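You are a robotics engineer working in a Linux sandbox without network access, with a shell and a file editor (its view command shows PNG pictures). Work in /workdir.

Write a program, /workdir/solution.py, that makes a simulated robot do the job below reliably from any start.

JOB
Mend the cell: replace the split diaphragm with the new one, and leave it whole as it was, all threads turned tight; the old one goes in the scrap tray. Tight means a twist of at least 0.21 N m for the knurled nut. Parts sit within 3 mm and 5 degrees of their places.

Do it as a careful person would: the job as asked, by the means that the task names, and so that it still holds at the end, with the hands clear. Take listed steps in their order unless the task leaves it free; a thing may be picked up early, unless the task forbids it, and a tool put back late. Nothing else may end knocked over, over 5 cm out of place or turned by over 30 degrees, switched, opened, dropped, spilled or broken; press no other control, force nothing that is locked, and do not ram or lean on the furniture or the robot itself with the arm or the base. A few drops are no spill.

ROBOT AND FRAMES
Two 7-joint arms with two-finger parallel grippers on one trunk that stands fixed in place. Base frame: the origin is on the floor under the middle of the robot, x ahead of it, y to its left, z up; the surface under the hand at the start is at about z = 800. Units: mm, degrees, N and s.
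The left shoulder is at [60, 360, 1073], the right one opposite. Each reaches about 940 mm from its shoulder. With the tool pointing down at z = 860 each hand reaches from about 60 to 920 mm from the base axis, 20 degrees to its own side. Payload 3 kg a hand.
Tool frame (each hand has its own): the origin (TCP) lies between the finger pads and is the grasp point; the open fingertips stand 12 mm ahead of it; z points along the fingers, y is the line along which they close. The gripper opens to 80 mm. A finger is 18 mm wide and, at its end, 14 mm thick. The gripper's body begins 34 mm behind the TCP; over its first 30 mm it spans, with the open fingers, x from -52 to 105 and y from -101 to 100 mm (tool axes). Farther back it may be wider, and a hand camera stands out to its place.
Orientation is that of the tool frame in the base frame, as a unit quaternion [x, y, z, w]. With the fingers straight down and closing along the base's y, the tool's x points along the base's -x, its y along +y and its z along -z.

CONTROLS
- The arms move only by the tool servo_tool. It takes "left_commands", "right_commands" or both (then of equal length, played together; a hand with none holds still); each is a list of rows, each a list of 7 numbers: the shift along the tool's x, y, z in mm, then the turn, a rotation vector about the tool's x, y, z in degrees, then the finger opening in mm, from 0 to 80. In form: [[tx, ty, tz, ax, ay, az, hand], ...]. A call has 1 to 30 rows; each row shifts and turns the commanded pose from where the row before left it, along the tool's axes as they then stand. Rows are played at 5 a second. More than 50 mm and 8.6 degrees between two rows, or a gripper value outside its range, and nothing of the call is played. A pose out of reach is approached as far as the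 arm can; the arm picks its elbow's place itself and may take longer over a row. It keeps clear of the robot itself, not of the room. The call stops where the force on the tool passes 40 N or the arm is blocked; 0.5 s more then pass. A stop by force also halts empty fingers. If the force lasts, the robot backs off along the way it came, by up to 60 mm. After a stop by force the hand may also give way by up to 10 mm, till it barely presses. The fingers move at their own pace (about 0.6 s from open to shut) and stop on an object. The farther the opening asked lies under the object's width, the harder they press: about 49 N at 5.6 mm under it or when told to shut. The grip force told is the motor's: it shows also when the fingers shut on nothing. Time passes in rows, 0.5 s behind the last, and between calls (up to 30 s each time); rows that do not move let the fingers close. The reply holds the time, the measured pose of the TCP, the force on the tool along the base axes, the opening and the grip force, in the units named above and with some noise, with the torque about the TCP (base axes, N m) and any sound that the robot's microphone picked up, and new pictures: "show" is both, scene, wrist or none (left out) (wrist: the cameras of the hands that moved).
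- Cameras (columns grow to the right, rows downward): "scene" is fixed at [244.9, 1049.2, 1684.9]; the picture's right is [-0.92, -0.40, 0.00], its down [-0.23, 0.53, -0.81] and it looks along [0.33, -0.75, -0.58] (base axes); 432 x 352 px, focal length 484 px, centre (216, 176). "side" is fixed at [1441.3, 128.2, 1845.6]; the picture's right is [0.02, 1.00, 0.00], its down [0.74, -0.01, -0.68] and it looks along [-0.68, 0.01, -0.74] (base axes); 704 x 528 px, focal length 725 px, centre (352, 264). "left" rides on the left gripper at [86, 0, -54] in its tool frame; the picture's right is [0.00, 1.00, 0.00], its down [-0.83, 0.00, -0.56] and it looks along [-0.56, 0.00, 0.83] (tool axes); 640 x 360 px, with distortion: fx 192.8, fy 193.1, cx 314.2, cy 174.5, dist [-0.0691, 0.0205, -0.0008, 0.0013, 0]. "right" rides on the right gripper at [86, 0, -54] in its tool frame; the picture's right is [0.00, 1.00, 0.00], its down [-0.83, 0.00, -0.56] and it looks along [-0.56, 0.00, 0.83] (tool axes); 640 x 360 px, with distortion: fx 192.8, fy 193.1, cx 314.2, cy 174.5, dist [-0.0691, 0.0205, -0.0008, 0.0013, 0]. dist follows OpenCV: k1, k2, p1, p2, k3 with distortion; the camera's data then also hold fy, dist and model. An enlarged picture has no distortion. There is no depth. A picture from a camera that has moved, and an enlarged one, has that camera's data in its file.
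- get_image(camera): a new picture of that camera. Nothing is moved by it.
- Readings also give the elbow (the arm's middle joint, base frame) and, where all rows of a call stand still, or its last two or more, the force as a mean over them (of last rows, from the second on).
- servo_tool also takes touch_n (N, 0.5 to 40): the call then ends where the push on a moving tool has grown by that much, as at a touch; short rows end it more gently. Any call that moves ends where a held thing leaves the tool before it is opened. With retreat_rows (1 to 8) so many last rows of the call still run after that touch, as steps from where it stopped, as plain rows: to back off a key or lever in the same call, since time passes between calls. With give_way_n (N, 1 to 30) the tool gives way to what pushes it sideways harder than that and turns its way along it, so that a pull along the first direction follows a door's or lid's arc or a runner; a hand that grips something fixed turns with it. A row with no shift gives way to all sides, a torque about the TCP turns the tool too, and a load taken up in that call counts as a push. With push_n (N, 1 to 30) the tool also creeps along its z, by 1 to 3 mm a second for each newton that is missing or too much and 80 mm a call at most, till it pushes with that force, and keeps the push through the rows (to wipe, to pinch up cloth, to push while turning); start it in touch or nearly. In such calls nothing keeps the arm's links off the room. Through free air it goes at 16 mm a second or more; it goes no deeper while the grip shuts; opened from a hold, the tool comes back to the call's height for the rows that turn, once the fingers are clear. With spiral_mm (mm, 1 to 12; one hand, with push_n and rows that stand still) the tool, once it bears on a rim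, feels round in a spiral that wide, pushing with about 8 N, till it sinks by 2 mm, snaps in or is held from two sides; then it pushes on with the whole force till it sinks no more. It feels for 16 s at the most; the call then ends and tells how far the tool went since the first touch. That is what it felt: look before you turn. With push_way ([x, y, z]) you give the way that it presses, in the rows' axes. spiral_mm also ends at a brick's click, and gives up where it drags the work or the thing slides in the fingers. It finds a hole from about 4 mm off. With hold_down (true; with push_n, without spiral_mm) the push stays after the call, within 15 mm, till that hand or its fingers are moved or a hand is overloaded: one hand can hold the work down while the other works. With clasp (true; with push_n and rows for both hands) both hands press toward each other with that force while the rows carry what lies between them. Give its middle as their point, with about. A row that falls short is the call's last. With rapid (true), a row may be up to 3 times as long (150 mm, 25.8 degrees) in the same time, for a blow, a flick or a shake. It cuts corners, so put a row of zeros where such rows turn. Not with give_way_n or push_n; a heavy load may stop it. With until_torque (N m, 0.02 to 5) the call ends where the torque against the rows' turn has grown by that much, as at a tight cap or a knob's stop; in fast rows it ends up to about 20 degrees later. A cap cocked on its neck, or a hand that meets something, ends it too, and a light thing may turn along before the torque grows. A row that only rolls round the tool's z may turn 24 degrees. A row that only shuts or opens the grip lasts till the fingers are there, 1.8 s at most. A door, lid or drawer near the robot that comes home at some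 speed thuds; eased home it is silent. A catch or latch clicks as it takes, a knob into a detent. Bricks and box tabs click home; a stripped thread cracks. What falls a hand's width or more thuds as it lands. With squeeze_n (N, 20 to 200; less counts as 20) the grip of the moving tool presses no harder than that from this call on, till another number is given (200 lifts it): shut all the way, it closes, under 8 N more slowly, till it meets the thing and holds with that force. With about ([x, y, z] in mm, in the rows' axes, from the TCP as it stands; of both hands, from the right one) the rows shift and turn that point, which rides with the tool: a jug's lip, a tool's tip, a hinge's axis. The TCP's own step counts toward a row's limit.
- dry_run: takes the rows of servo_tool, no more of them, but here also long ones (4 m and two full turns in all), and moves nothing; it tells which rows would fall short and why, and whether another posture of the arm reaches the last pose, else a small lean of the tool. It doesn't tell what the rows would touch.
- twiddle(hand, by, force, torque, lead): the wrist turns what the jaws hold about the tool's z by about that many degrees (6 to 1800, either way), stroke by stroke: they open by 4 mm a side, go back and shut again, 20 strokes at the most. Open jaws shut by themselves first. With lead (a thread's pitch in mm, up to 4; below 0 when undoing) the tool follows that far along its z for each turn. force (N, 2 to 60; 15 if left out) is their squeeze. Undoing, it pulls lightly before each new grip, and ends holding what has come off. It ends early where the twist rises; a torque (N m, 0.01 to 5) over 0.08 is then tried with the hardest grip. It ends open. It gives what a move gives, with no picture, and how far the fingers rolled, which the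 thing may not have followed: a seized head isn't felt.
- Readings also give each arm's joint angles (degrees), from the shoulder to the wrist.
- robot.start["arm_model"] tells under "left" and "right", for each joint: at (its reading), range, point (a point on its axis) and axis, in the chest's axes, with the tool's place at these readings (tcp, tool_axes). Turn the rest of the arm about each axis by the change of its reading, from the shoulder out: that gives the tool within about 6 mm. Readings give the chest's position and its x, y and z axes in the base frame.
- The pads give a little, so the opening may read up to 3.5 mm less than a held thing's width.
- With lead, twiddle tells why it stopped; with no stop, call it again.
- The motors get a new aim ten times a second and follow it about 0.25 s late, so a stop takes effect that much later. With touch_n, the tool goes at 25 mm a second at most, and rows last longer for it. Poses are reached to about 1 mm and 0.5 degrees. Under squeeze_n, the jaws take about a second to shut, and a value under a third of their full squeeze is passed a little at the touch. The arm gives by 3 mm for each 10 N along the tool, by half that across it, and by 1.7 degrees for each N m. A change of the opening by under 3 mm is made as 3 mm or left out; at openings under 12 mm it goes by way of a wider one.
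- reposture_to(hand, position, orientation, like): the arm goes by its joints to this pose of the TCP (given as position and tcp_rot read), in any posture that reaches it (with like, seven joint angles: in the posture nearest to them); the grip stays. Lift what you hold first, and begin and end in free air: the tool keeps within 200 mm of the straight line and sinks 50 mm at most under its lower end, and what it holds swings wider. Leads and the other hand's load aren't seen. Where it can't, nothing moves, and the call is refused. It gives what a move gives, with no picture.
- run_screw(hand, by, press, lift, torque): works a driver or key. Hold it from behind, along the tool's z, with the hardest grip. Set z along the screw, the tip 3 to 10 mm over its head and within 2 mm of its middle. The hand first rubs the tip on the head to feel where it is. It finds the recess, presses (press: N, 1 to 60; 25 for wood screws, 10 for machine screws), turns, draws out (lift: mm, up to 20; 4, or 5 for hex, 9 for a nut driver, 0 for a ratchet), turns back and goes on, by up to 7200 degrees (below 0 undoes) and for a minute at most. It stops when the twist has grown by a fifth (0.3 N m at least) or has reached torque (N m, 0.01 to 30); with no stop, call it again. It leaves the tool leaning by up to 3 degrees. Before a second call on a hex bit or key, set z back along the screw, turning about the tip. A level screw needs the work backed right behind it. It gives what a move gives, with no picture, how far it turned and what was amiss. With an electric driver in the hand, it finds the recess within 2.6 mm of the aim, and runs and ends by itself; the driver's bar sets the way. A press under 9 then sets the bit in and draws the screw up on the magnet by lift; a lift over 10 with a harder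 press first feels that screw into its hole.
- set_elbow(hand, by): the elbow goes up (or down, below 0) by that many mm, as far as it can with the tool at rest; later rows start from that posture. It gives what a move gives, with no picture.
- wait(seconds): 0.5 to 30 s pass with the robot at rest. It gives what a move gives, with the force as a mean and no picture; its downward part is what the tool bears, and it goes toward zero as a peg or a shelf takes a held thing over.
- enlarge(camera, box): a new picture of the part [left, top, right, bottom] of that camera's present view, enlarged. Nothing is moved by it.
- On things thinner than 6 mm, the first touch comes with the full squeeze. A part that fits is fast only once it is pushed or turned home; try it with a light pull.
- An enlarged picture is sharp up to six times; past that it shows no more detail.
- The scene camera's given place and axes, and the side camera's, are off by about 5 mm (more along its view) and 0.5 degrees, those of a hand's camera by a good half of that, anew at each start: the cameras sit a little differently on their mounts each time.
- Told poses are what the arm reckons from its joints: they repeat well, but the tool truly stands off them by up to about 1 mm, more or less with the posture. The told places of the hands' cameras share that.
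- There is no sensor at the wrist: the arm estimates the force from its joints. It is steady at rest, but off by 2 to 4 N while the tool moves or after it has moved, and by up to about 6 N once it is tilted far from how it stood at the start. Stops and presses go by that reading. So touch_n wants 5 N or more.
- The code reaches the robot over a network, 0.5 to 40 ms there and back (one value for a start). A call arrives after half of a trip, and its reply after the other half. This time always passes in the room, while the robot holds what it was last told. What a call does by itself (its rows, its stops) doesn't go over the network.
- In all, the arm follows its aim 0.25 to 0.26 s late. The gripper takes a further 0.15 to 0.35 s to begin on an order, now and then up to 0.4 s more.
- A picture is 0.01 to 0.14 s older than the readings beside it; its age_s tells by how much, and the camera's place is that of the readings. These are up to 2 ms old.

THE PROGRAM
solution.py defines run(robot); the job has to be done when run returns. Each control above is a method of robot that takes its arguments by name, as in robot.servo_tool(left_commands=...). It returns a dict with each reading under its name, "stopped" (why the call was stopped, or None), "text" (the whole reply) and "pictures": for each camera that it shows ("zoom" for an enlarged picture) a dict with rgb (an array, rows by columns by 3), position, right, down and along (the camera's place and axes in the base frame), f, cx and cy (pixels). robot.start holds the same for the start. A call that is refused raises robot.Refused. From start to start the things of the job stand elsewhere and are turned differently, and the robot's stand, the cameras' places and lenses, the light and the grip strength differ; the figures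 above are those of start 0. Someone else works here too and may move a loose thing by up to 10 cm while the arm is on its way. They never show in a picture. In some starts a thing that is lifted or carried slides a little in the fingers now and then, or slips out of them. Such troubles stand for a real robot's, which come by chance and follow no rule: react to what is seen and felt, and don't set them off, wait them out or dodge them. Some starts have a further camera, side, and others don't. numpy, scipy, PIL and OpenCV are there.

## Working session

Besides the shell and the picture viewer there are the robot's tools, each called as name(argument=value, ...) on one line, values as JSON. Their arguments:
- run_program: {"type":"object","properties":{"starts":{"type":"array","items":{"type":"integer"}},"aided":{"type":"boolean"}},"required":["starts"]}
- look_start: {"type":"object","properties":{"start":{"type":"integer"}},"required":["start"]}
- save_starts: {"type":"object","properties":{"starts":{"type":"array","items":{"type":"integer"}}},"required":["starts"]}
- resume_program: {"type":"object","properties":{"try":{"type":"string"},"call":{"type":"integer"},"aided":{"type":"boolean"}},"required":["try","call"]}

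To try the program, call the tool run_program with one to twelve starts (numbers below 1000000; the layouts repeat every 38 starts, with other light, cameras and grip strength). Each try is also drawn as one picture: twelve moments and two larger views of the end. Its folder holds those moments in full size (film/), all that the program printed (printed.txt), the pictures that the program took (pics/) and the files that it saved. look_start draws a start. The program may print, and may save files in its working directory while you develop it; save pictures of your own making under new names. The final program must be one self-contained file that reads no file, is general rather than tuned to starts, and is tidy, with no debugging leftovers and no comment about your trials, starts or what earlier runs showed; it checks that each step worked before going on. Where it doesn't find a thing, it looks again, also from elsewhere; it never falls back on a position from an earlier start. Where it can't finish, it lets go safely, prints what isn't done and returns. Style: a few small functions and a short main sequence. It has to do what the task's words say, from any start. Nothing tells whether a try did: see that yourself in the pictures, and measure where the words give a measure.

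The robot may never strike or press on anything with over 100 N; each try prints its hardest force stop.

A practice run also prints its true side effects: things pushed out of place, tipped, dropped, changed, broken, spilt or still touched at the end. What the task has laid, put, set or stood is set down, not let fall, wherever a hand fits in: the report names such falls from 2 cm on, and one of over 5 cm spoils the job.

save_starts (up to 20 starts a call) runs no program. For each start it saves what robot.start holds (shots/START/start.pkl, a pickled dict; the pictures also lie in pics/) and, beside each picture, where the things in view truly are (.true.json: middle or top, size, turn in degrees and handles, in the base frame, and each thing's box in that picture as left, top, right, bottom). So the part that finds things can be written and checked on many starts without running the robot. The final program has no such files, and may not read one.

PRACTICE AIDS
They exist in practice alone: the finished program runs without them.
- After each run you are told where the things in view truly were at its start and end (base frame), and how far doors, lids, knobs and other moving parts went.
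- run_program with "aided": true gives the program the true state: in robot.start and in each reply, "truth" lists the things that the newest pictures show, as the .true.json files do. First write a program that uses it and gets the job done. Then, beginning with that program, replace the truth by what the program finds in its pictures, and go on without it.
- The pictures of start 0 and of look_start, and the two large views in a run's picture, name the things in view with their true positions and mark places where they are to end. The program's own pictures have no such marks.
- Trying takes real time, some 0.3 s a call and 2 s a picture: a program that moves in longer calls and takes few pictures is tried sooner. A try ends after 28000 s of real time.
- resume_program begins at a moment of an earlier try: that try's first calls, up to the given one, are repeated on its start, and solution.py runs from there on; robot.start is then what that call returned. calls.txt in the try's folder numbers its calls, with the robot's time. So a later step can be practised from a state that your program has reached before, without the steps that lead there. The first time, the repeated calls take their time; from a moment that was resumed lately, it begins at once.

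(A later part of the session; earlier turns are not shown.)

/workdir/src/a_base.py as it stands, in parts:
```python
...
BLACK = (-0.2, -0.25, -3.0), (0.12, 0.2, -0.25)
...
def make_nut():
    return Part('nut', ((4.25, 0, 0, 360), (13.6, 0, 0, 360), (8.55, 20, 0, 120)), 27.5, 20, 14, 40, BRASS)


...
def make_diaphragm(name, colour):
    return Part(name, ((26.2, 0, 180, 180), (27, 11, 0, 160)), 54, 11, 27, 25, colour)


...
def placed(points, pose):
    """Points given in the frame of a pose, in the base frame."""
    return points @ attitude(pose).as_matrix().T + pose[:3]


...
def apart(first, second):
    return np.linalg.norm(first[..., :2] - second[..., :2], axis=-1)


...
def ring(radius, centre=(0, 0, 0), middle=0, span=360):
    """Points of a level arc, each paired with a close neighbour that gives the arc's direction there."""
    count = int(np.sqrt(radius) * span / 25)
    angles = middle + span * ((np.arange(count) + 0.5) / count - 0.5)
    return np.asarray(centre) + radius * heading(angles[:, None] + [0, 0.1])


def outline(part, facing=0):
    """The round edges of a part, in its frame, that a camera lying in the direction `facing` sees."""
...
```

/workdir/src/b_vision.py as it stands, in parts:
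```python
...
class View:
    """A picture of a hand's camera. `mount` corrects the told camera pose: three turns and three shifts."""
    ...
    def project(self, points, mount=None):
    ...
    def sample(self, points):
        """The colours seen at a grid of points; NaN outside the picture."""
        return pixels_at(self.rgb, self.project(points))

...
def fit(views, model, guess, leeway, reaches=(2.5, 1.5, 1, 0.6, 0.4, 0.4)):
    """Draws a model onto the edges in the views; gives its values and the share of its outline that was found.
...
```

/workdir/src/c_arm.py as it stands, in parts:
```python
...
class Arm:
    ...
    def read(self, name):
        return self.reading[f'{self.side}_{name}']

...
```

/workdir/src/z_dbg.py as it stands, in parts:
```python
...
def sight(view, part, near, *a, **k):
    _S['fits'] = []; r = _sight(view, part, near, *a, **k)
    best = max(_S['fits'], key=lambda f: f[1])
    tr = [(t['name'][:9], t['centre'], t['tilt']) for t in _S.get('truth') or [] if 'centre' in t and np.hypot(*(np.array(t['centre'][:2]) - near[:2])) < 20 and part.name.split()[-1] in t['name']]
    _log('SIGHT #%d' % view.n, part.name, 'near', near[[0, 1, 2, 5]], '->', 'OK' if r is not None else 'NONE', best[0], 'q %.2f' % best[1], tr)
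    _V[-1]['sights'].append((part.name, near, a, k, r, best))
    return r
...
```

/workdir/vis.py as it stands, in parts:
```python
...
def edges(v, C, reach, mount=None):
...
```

View /tmp/m.png

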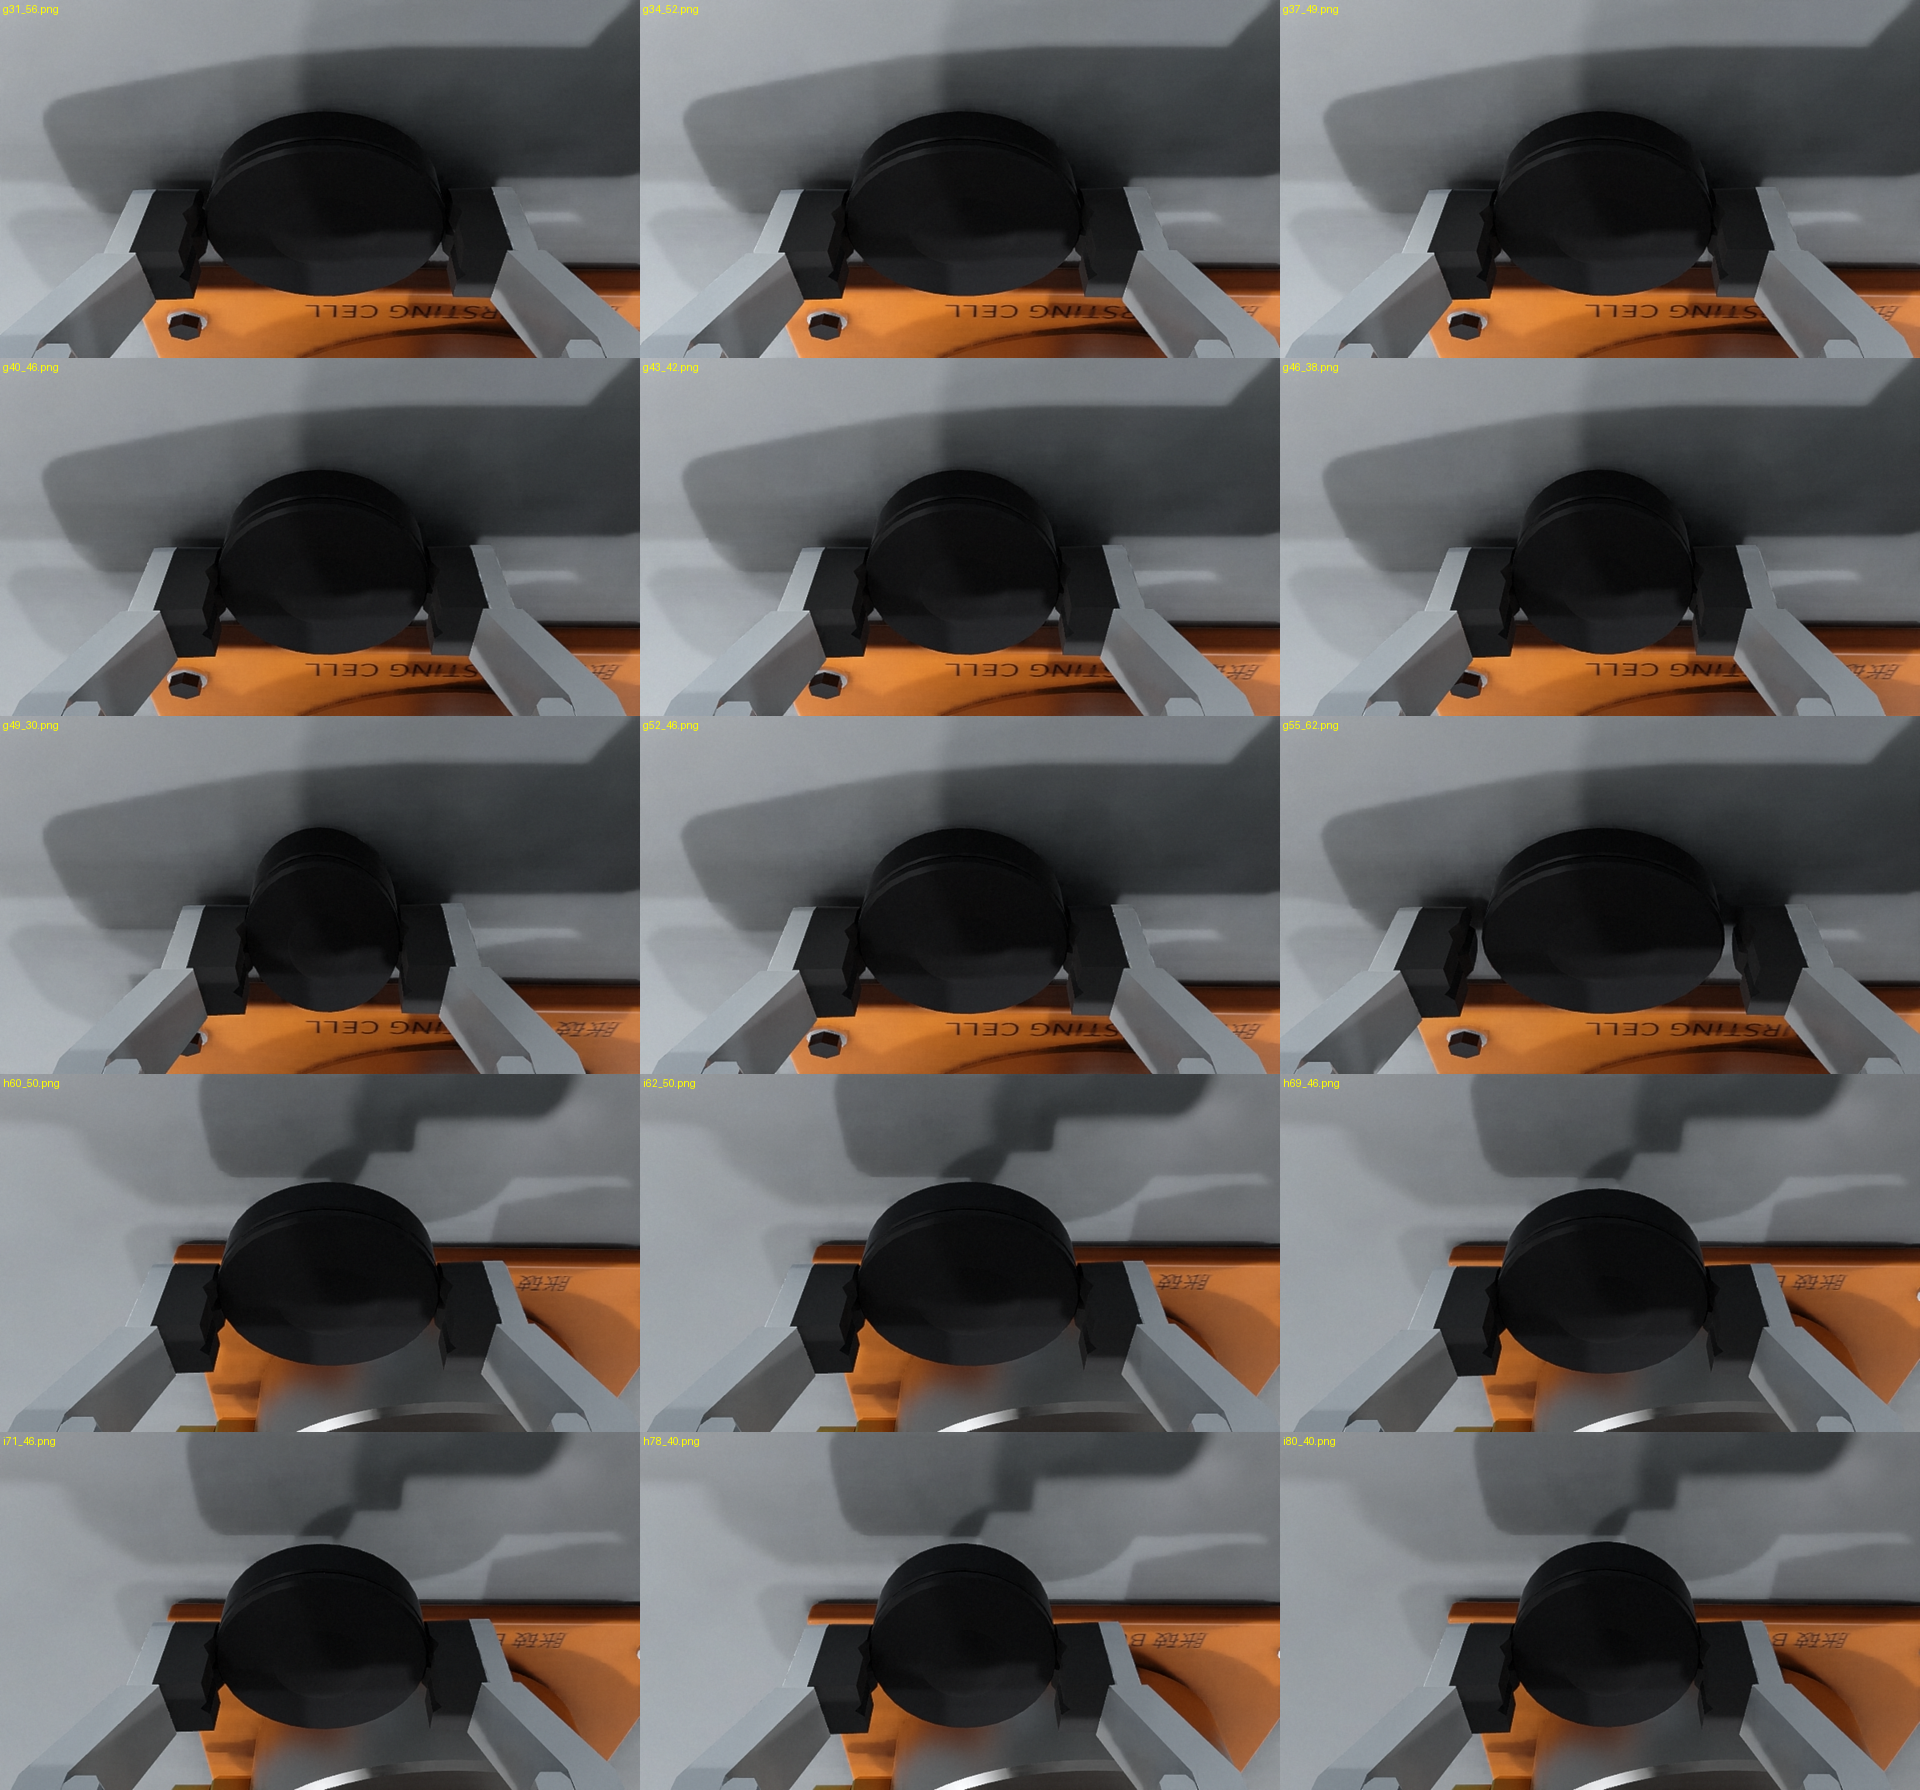

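```bash
cd /workdir && tail -70 runs/012_start30/log.txt | cut -c1-420 | sed -e 's/T \[[^]]*\]//'
```

```text
  70.3   #61 l 10 {'rapid': True} p [606.5, 57.9, 850.0] F [-1.6, -0.9, 0.5]  o 49.9 1.2 j [16, 31, 13, 111, -11, 39, 31]  
  70.3 SIGHT #62 new diaphragm near [607.01  57.33 846.23   0.  ] -> OK [611.49  57.29 840.25   0.36  -4.01   0.  ] q 1.00 [('new diaph', [607.0, 58.0, 839.0], 0)]
  75.3   #63 l 22 {'touch_n': 6} p [607.0, 57.8, 813.7] F [-1.4, -0.4, -0.2]  o 49.9 1.9 j [16, 36, 14, 110, -14, 36, 33] stopped in row 22 (left hand): the force on the tool changed by as much as was asked; the  
  75.3 press -0.933369947484266
  76.4   #64 l 1 {} p [607.0, 57.7, 813.7] F [-1.2, -0.4, 0.1]  o 63.8 0.1 j [16, 36, 14, 110, -14, 36, 33]  
  77.4   #65 l 2 {} p [606.9, 57.8, 814.9] F [-1.0, -0.3, -0.7]  o 63.8 0.0 j [15, 36, 14, 110, -14, 36, 33]  
  77.4 SIGHT #66 new diaphragm near [607.01  57.33 811.23   0.  ] -> OK [607.43  58.11 811.27  -0.02   0.37   0.  ] q 0.91 [('new diaph', [607.0, 58.0, 805.0], 0)]
  78.6   #67 l 1 {} p [606.9, 57.8, 814.9] F [-1.1, -0.7, -0.9]  o 46.6 2.6 j [15, 35, 14, 110, -14, 36, 33]  
  80.9   #68 l 9 {'touch_n': 32} p [606.9, 57.4, 850.4] F [-0.3, 0.2, -0.8]  o 46.6 2.7 j [15, 31, 15, 110, -12, 40, 32]  
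  80.9 SIGHT #69 new diaphragm near [607.43  58.11 846.27   0.  ] -> OK [615.88  56.39 838.39  -0.15  -8.07   0.  ] q 0.94 [('new diaph', [607.0, 57.0, 841.0], 0)]
  83.6   #70 l 10 {'rapid': True} p [606.6, 57.3, 849.6] F [-0.4, 0.5, -1.2]  o 46.6 2.2 j [14, 31, 15, 110, -13, 39, 32]  
  83.6 SIGHT #71 new diaphragm near [607.43  58.11 846.27   0.  ] -> OK [615.52  56.32 837.82  -0.07  -7.66   0.  ] q 0.94 [('new diaph', [607.0, 57.0, 840.0], 0)]
  88.4   #72 l 22 {'touch_n': 6} p [607.6, 57.8, 814.2] F [-2.9, 0.4, 1.3]  o 46.6 2.7 j [15, 36, 14, 110, -14, 36, 33] stopped in row 21 (left hand): the force on the tool changed by as much as was asked; the  
  88.4 press -0.43336994748426605
  89.5   #73 l 1 {} p [607.6, 57.7, 814.2] F [-2.9, 0.4, 1.5]  o 63.6 0.1 j [15, 36, 14, 110, -14, 36, 33]  
  90.5   #74 l 2 {} p [607.6, 57.8, 814.2] F [-2.8, 0.4, 1.5]  o 63.6 0.0 j [15, 36, 14, 110, -14, 36, 33]  
  90.5 SIGHT #75 new diaphragm near [607.43  58.11 811.27   0.  ] -> OK [607.76  58.2  810.91  -0.03   0.37   0.  ] q 0.93 [('new diaph', [608.0, 58.0, 805.0], 0)]
  91.7   #76 l 1 {} p [607.6, 57.9, 815.6] F [-2.0, -0.3, 1.8]  o 41.1 5.9 j [15, 35, 14, 110, -14, 36, 33]  
  94.0   #77 l 9 {'touch_n': 32} p [607.1, 57.8, 849.9] F [-1.8, -0.2, -1.6]  o 41.1 5.9 j [15, 31, 15, 110, -13, 39, 32]  
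  94.0 SIGHT #78 new diaphragm near [607.76  58.2  845.91   0.  ] -> OK [607.51  52.41 843.22   3.08  -4.95   0.  ] q 0.52 [('new diaph', [607.0, 57.0, 840.0], 0)]
  96.7   #79 l 10 {'rapid': True} p [606.9, 58.3, 850.2] F [-2.5, -0.1, -0.3]  o 41.1 5.5 j [14, 31, 15, 110, -13, 40, 32]  
  96.7 SIGHT #80 new diaphragm near [607.76  58.2  845.91   0.  ] -> NONE [604.17  52.54 847.01  -0.19  -2.56   0.  ] q 0.49 [('new diaph', [607.0, 58.0, 840.0], 0)]
 101.4   #81 l 22 {'touch_n': 6} p [607.4, 57.7, 815.5] F [-2.4, 0.7, 0.0]  o 41.1 5.8 j [15, 35, 14, 110, -14, 36, 33] stopped in row 20 (left hand): the force on the tool changed by as much as was asked; the  
 101.4 press 0.8666300525156885
 102.6   #82 l 1 {} p [607.4, 57.7, 815.5] F [-2.3, 0.7, 0.2]  o 64.2 0.0 j [15, 35, 14, 110, -14, 36, 33]  
 103.5   #83 l 2 {} p [607.2, 57.5, 814.4] F [-2.1, 0.6, 0.7]  o 64.2 0.1 j [15, 36, 14, 110, -14, 36, 33]  
 104.8   #84 l 4 {} p [606.7, 57.8, 929.6] F [-1.6, 0.4, 0.9]  o 64.2 0.0 j [13, 23, 17, 110, -9, 48, 30]  
 108.0   #85 l 13 {} p [606.9, 57.7, 929.8] F [-1.9, 0.4, -0.7]  o 64.2 0.0 j [-17, 33, 51, 108, -32, 53, -160]  
 112.0   #86 l 17 {} p [606.5, 57.4, 929.5] F [-1.2, 0.0, 1.2]  o 64.2 0.0 j [24, 22, 5, 110, -3, 47, 92]  
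 112.9 ELBOW 200 112.9 [606.4, 57.3, 929.6] [24.0, 22.4, 5.4, 110.1, -3.1, 47.3, 91.7] [236.0, 273.0, 1334.0] ight_position: [379.5, -503.3, 1130.2]
right_tcp_rot: [0.0, 1.0, 0.0, 0.0]
right_contact_force: [-2.2, -0.2, -0.6]
right_ft_torque: [0.02, -0.07, -0.1]
right_opening: 80.1
right_gripper_force: 0.1
right_joint angles: [-1.6, -40.2, -18.5, 144.9, -12.3, 74.1, -12.5]
right_elbow: [-85.1, -381.9, 1365.0]
chest position: [0.1, 0.0, 1073.1]
chest axes: [[1.0, 0.0, 0.0], [0.0, 1.0, 0.0], [0.0, 0.0, 1.0]]
 113.7 ELBOW 200 113.7 [606.4, 57.3, 929.6] [24.0, 22.4, 5.4, 110.1, -3.1, 47.3, 91.7] [236.0, 273.0, 1334.0] ght_position: [379.5, -503.3, 1130.2]
right_tcp_rot: [0.0, 1.0, 0.0, 0.0]
right_contact_force: [-2.2, -0.1, -0.5]
right_ft_torque: [0.01, -0.06, -0.11]
right_opening: 80.1
right_gripper_force: 0.2
right_joint angles: [-1.6, -40.2, -18.5, 144.9, -12.3, 74.1, -12.5]
right_elbow: [-85.1, -381.9, 1365.0]
chest position: [0.1, 0.0, 1073.1]
chest axes: [[1.0, 0.0, 0.0], [0.0, 1.0, 0.0], [0.0, 0.0, 1.0]]
 115.4 ELBOW -30 115.4 [606.6, 57.3, 929.5] [-17.5, 33.8, 51.7, 108.5, -33.4, 53.6, 110.8] [288.0, 363.9, 1307.1] 6, -503.1, 1130.2]
right_tcp_rot: [0.0, 1.0, 0.0, 0.0]
right_contact_force: [-1.5, 0.2, -0.8]
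right_ft_torque: [-0.08, -0.06, 0.0]
right_opening: 80.1
right_gripper_force: 0.2
right_joint angles: [-1.6, -40.2, -18.5, 144.9, -12.3, 74.1, -12.5]
right_elbow: [-85.1, -381.9, 1365.0]
chest position: [0.2, 0.1, 1073.1]
chest axes: [[1.0, 0.0001, -0.0001], [-0.0001, 1.0, -0.0001], [0.0001, 0.0001, 1.0]]
 116.9 ELBOW 200 116.9 [606.1, 57.3, 929.3] [9.5, 23.8, 21.0, 109.9, -11.5, 48.0, 97.1] [250.0, 297.9, 1330.9] right_position: [379.4, -503.4, 1130.2]
right_tcp_rot: [0.0, 1.0, 0.0, 0.0]
right_contact_force: [0.0, 0.6, -0.2]
right_ft_torque: [-0.2, 0.08, -0.07]
right_opening: 80.1
right_gripper_force: 0.1
right_joint angles: [-1.6, -40.2, -18.5, 144.9, -12.3, 74.1, -12.5]
right_elbow: [-85.1, -381.9, 1365.0]
chest position: [0.1, -0.1, 1073.1]
chest axes: [[1.0, 0.0, 0.0], [0.0, 1.0, 0.0], [0.0, 0.0, 1.0]]
 122.1   #91 l 23 {} p [380.4, 503.6, 1129.9] F [-1.2, 0.4, -0.2]  o 64.2 0.0 j [-6, -39, -15, 145, -10, 73, -15]  
```

```bash
cd /workdir && grep -n "GAP\|#59\|#60" runs/012_start30/log.txt | cut -c1-300; grep -n -i "elbow" runs/012_start30/calls.txt | cut -c1-300
```

```text
26:  47.1 GAP 56 56.1 0.0 [('new diaphragm', [607.0, 58.0, 805.0], [54.0, 54.0, 11.0])]
28:  49.4 GAP 52 52.4 1.7 [('new diaphragm', [607.0, 57.0, 806.0], [54.0, 54.0, 11.0])]
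30:  51.5 GAP 49 48.8 2.1 [('new diaphragm', [607.0, 57.0, 806.0], [54.0, 54.0, 11.0])]
32:  53.5 GAP 46 46.6 2.9 [('new diaphragm', [607.0, 57.0, 805.0], [54.0, 54.0, 11.0])]
34:  55.5 GAP 42 42.9 5.1 [('new diaphragm', [607.0, 57.0, 806.0], [54.0, 54.0, 11.0])]
36:  57.5 GAP 38 40.0 7.2 [('new diaphragm', [607.0, 57.0, 806.0], [54.0, 54.0, 11.0])]
38:  59.5 GAP 30 33.9 16.7 [('new diaphragm', [607.0, 57.0, 806.0], [54.0, 54.0, 11.0])]
40:  61.8 GAP 46 46.4 2.6 [('new diaphragm', [607.0, 57.0, 806.0], [54.0, 54.0, 11.0])]
42:  64.0 GAP 62 61.6 0.0 [('new diaphragm', [607.0, 57.0, 805.0], [54.0, 54.0, 11.0])]
45:  67.6   #59 l 9 {'touch_n': 32} p [606.6, 57.9, 849.9] F [-2.6, -1.3, -1.0] T [0.24, -0.16, 0.05] o 49.9 1.6 j [16, 31, 13, 110, -11, 39, 31]  
46:  67.6 SIGHT #60 new diaphragm near [607.01  57.33 846.23   0.  ] -> OK [611.67  57.49 840.38   0.2   -3.66   0.  ] q 0.99 [('new diaph', [607.0, 58.0, 839.0], 0)]
87:87 112.9 s set_elbow
88:88 113.7 s set_elbow
89:89 115.4 s set_elbow
90:90 116.9 s set_elbow
```

```bash
cd /workdir && ls shots/0/pics shots/1/pics; python3 - <<'E'
import glob,cv2,numpy as np
ims=[]
for s in range(38):
    f=glob.glob(f'/workdir/shots/{s}/pics/*side*.png')
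    if f:
        im=cv2.imread(f[0])[90:470,40:680]; im=cv2.resize(im,(480,285),interpolation=cv2.INTER_AREA); cv2.putText(im,str(s),(5,20),0,0.7,(0,255,255),2); ims.append(im)
print(len(ims))
ims=ims[:20]
while len(ims)%4: ims.append(ims[0]*0)
cv2.imwrite('/tmp/m.png',np.vstack([np.hstack(ims[i:i+4]) for i in range(0,len(ims),4)]))
E
```

```text
shots/0/pics:
000_left.json
000_left.png
000_left.true.json
000_right.json
000_right.png
000_right.true.json
000_scene.json
000_scene.png
000_scene.true.json
000_side.json
000_side.png
000_side.true.json

shots/1/pics:
000_left.json
000_left.png
000_left.true.json
000_right.json
000_right.png
000_right.true.json
000_scene.json
000_scene.png
000_scene.true.json
000_side.json
000_side.png
000_side.true.json
38
```

View /tmp/m.png

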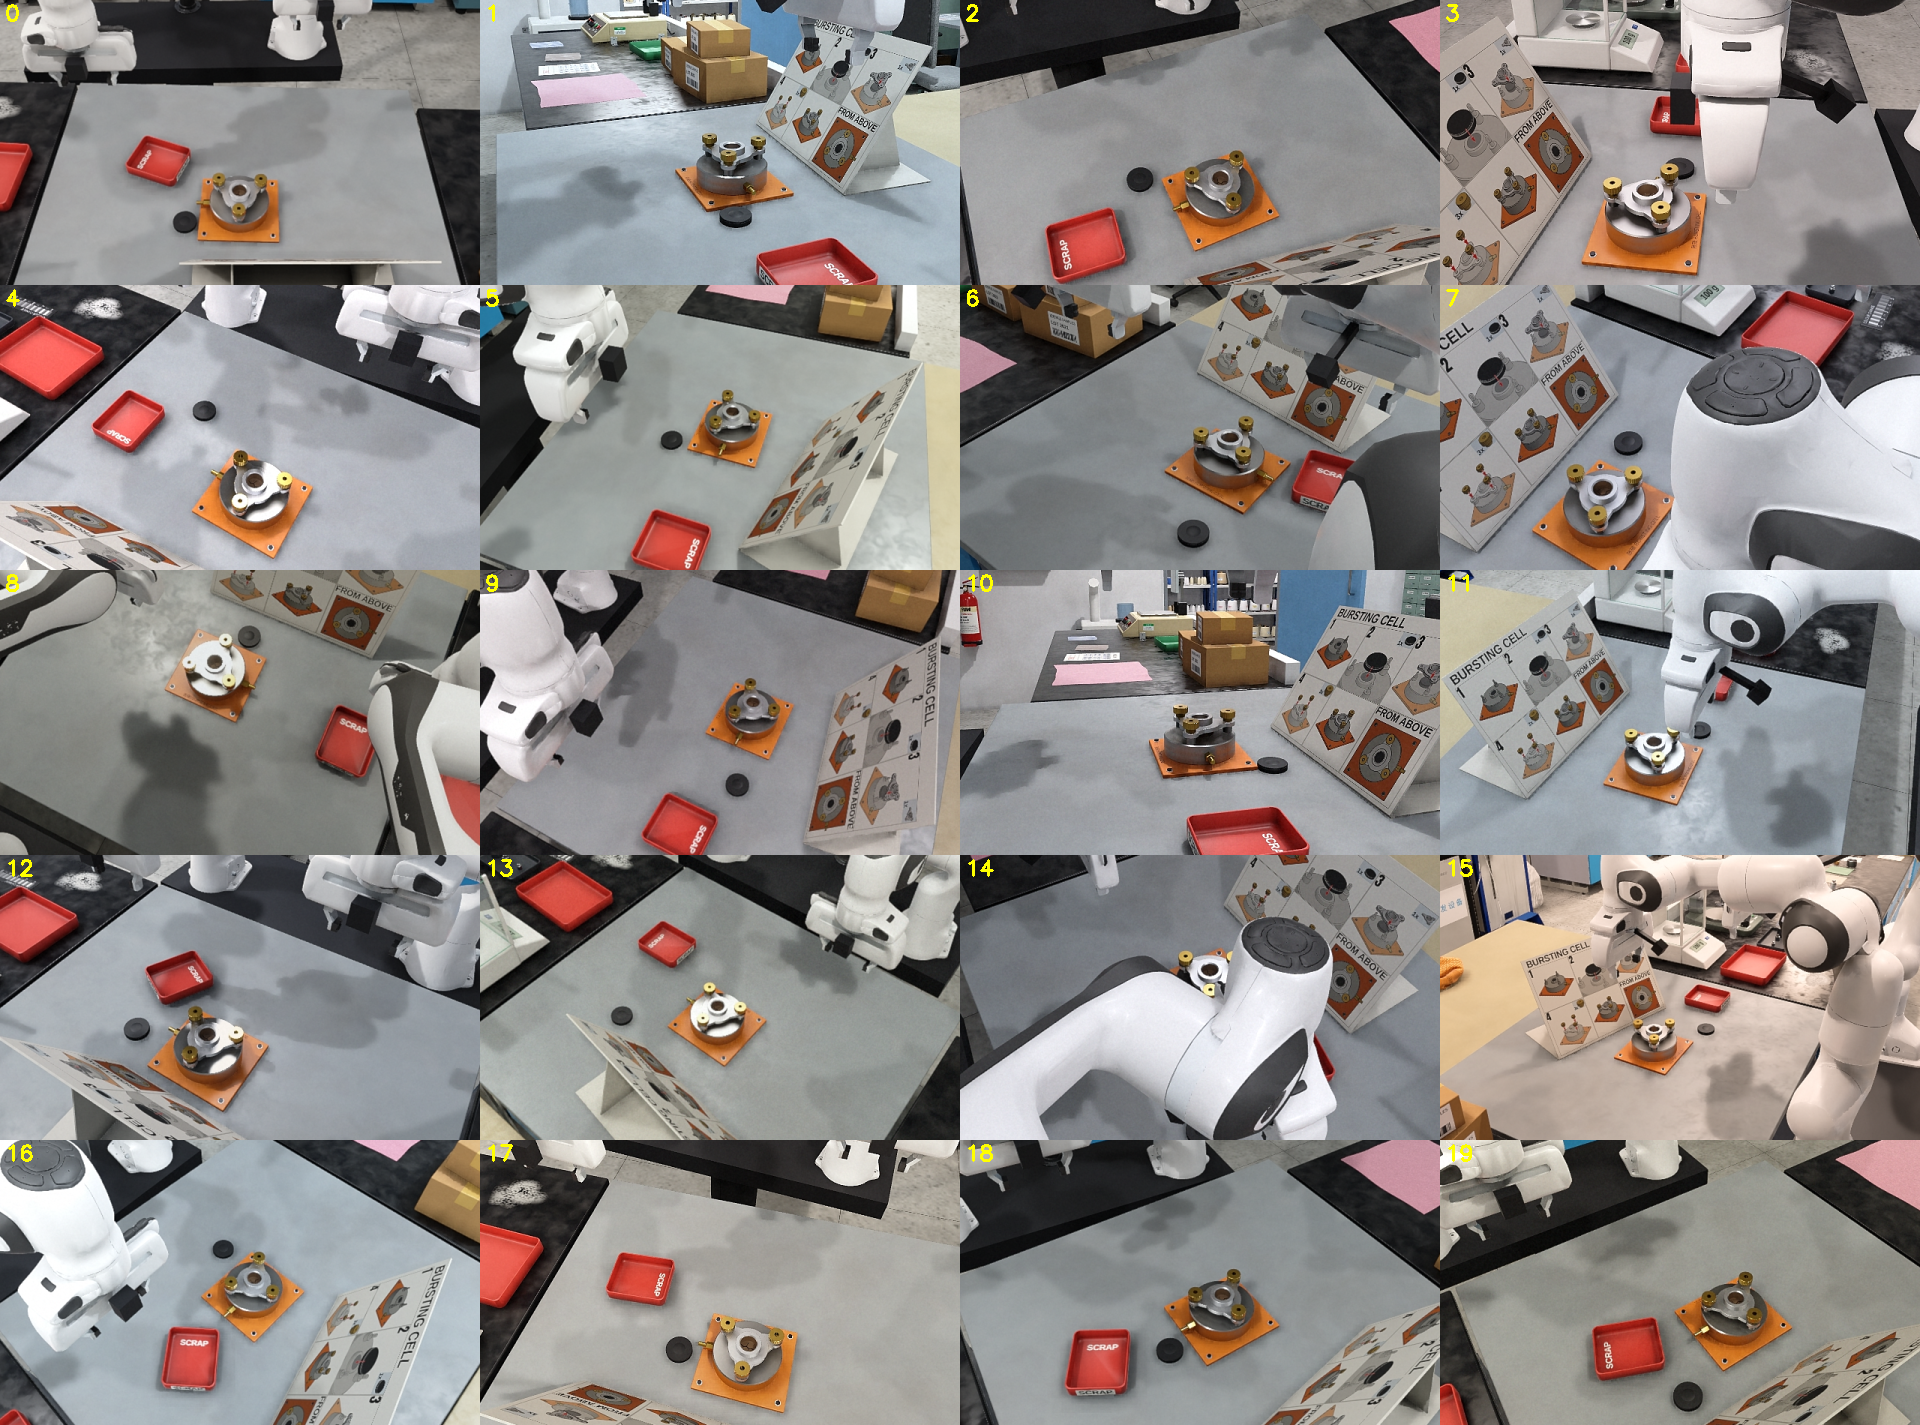

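```bash
cd /workdir && cat > off.py <<'E'
import pickle,sys,numpy as np
np.set_printoptions(suppress=True, precision=2, linewidth=220)
exec(''.join(open('/workdir/src/'+f).read() for f in ('a_base.py','b_vision.py')))
def load(run):
    V=pickle.load(open(f'/workdir/runs/{run}/views.pkl','rb'))
    for v in V: v['view']=View({**v['pic'],'rgb':cv2.imdecode(v['jpg'],1)},v['mount'],v['grey'])
    return V
def draw(view,edges,name=None):
    im=np.ascontiguousarray(view.picture['rgb'][...,::-1]).copy()
    for p in view.project(edges[:,0]): cv2.circle(im,(int(round(p[0]*16)),int(round(p[1]*16))),16,(0,255,0),-1,cv2.LINE_AA,4)
    if name: cv2.imwrite(name,im)
    return im
E
cat > /tmp/t1.py <<'E'
exec(open('/workdir/off.py').read())
V=load('012_start30'); new=make_diaphragm('n',BLACK)
op={31:56.1,34:52.4,37:48.8,40:46.6,43:42.9,46:40,49:33.9,52:46.4,55:61.6,60:49.9,62:49.9,69:46.6,71:46.6,78:41.1,80:41.1}
for v in V:
    if v['n'] in op:
        view=v['view']; near=v['near'].copy(); near[5]=v['hand'][5]; near[3:5]=0
        e=outline(new,180); s0=min(1,(op[v['n']]+.5)/54)
        r,q=fit([view],lambda p:(placed(e*[1,p[6]/54,1],p[:6]),view.mount),np.r_[near,s0*54],(3,3,.05 if v['n']<58 else 3,1,1,.01,3))
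        r2,q2=fit([view],lambda p:(placed(e*[1,s0,1],p[:6]),view.mount),near,(3,3,2,6,6,.01))
        print(v['n'],op[v['n']],r,'%.2f'%q,'| fixed',r2,'%.2f'%q2,'hand',v['hand'][:3])
V=load('011_start12')
for v in V:
    for name,near,a,k,r,best in v['sights']:
        if 'dia' in name and best[1]>.7:
            view=v['view']; level=np.log(view.sample(placed(ring(19),best[0]))+8)-np.log(view.grey+8)
            print(v['n'],v['side'],name,r is not None,np.median(np.stack([level[...,0]-level[...,1],level[...,1]-level[...,2],level.mean(-1)],-1).reshape(-1,3),0),view.grey)
E
python3 /tmp/t1.py
```

```text
60 49.9 [607.5   58.08 844.37   0.24   0.22  -5.16  50.61] 0.96 | fixed [607.19  58.12 844.66   0.26   0.5   -5.16] 0.94 hand [606.6  57.9 849.7]
62 49.9 [607.05  57.89 844.48   0.56   0.11  -5.16  50.44] 0.96 | fixed [606.96  57.9  844.58   0.62   0.22  -5.16] 0.96 hand [606.5  57.9 849.8]
69 46.6 [607.54  57.6  846.29   0.32  -0.01  -5.39  47.7 ] 0.94 | fixed [606.85  57.69 846.92   0.32   0.53  -5.39] 0.93 hand [606.9  57.4 850.2]
71 46.6 [607.35  57.47 845.51   0.28   0.04  -5.27  47.57] 0.94 | fixed [606.74  57.54 846.07   0.29   0.55  -5.27] 0.93 hand [606.6  57.3 849.4]
78 41.1 [607.83  57.82 845.06   0.37   0.11  -5.39  42.24] 0.96 | fixed [606.92  57.95 845.91   0.35   0.88  -5.39] 0.93 hand [607.1  57.8 849.7]
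80 41.1 [607.8   58.17 845.16   0.22   0.07  -5.16  42.35] 0.94 | fixed [606.64  58.33 846.24   0.12   1.07  -5.16] 0.94 hand [606.9  58.3 850. ]
25 left new diaphragm True [-0.03 -0.03 -0.69] [147. 152. 165.]
179 right split diaphragm False [ 0.13  0.27 -0.21] [163. 153. 162.]
```

```bash
cd /workdir && cat > /tmp/t2.py <<'E'
exec(open('/workdir/off.py').read())
for run in ('011_start0','011_start9','011_start12'):
  for v in load(run):
    for name,near,a,k,r,best in v['sights']:
        if name=='nut':
            view=v['view']; tr=[t['centre'] for t in v['truth'] or [] if 'centre' in t and 'nut' in t['name'] and np.hypot(*(np.array(t['centre'][:2])-near[:2]))<10]
            slant=np.degrees(np.arctan2(apart(view.eye,near),view.eye[2]-near[2]))
            out=[]
            for arcs in (((4.25,0,0,360),(13.6,0,0,360),(8.55,20,0,120)),((4.25,0,0,360),(13.6,0,0,360)),((4.25,0,0,360),(13.6,0,0,360),(13.8,12,0,140))):
                n=make_nut(); n.arcs=arcs; p=sight(view,n,near,*a,**k); out.append((p[:5]-np.r_[tr[0][:2],tr[0][2]+10,0,0]).round(1).tolist())
            print(v['n'],'%.0f'%slant,v['load'],*out)
E
python3 /tmp/t2.py
```

```text
69 60 nut [-0.3, -0.5, -0.7, 0.0, 0.5] [-0.2, -0.5, -0.7, 0.0, 0.5] [0.1, -0.5, -0.9, 0.0, 0.3]
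74 38 None [-1.5, -0.5, 0.5, -0.0, 0.7] [-0.9, -0.6, -0.3, -0.2, 0.1] [-0.8, -0.6, -0.3, -0.1, 0.0]
112 59 nut [-0.3, 0.5, -0.1, 0.2, 0.3] [-0.2, 0.5, -0.2, 0.2, 0.3] [-0.1, 0.5, -0.2, 0.2, 0.2]
117 38 None [-1.1, -0.8, -0.4, -0.1, 0.0] [-1.1, -0.8, -0.3, -0.2, 0.0] [-1.1, -0.8, -0.3, -0.1, 0.1]
155 59 nut [-1.1, -0.2, -0.4, 0.8, -2.6] [-0.7, -0.2, -0.7, 0.8, -2.9] [-0.7, -0.2, -0.7, 0.8, -2.8]
160 36 None [-0.9, -0.6, 0.1, 0.0, 0.2] [-0.8, -0.6, -0.0, -0.0, 0.1] [-0.9, -0.6, 0.1, 0.1, 0.1]
117 64 nut [0.3, 0.1, -0.2, -0.1, 0.0] [0.3, 0.0, -0.2, -0.1, 0.0] [0.5, -0.0, -0.3, -0.1, -0.1]
122 41 None [-0.2, 0.1, 0.7, 0.3, 0.6] [0.1, 0.0, 0.4, 0.1, 0.3] [0.4, -0.0, -0.0, -0.0, 0.1]
160 60 nut [-0.1, -0.2, -0.0, 0.1, -0.6] [-0.0, -0.2, -0.1, 0.1, -0.6] [0.2, -0.3, -0.2, 0.1, -0.8]
165 37 None [-1.6, 0.8, 2.3, 0.1, 1.2] [-0.1, 0.4, 0.3, -0.1, -0.0] [-0.2, 0.5, 0.3, -0.0, 0.0]
203 59 nut [0.3, 0.2, 0.4, -0.0, -0.1] [0.6, 0.1, 0.3, -0.1, -0.2] [0.7, 0.0, 0.2, -0.0, -0.3]
208 37 None [-1.3, 1.3, 2.4, 0.0, -0.1] [-1.3, 1.3, 2.5, -0.0, 0.0] [0.6, 0.5, 0.1, 0.1, 0.2]
69 57 nut [0.3, 0.1, 0.1, -0.1, 0.4] [0.5, 0.1, -0.0, -0.1, 0.3] [0.6, 0.0, -0.1, -0.1, 0.2]
74 36 None [-2.1, 0.6, 2.9, 0.0, 0.2] [-2.0, 0.6, 2.6, 0.1, -0.0] [0.0, -0.1, 0.2, 0.1, 0.1]
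112 57 nut [-0.4, 0.7, -0.0, 0.0, 0.4] [0.2, 0.3, -0.5, -0.0, 0.0] [-0.1, 0.5, -0.2, -0.0, 0.2]
117 37 None [-0.6, 0.2, 0.2, 0.1, 0.1] [-0.6, 0.2, 0.2, 0.1, 0.1] [-0.7, 0.3, 0.3, 0.1, 0.2]
155 58 nut [0.1, 0.2, 0.5, -0.1, -0.0] [0.1, 0.2, 0.5, -0.1, -0.0] [0.3, 0.1, 0.3, -0.0, -0.2]
160 37 None [-2.0, 1.1, 2.9, 0.1, 0.0] [-2.0, 1.0, 2.8, 0.0, -0.0] [0.2, 0.7, 0.3, -0.0, 0.1]
```

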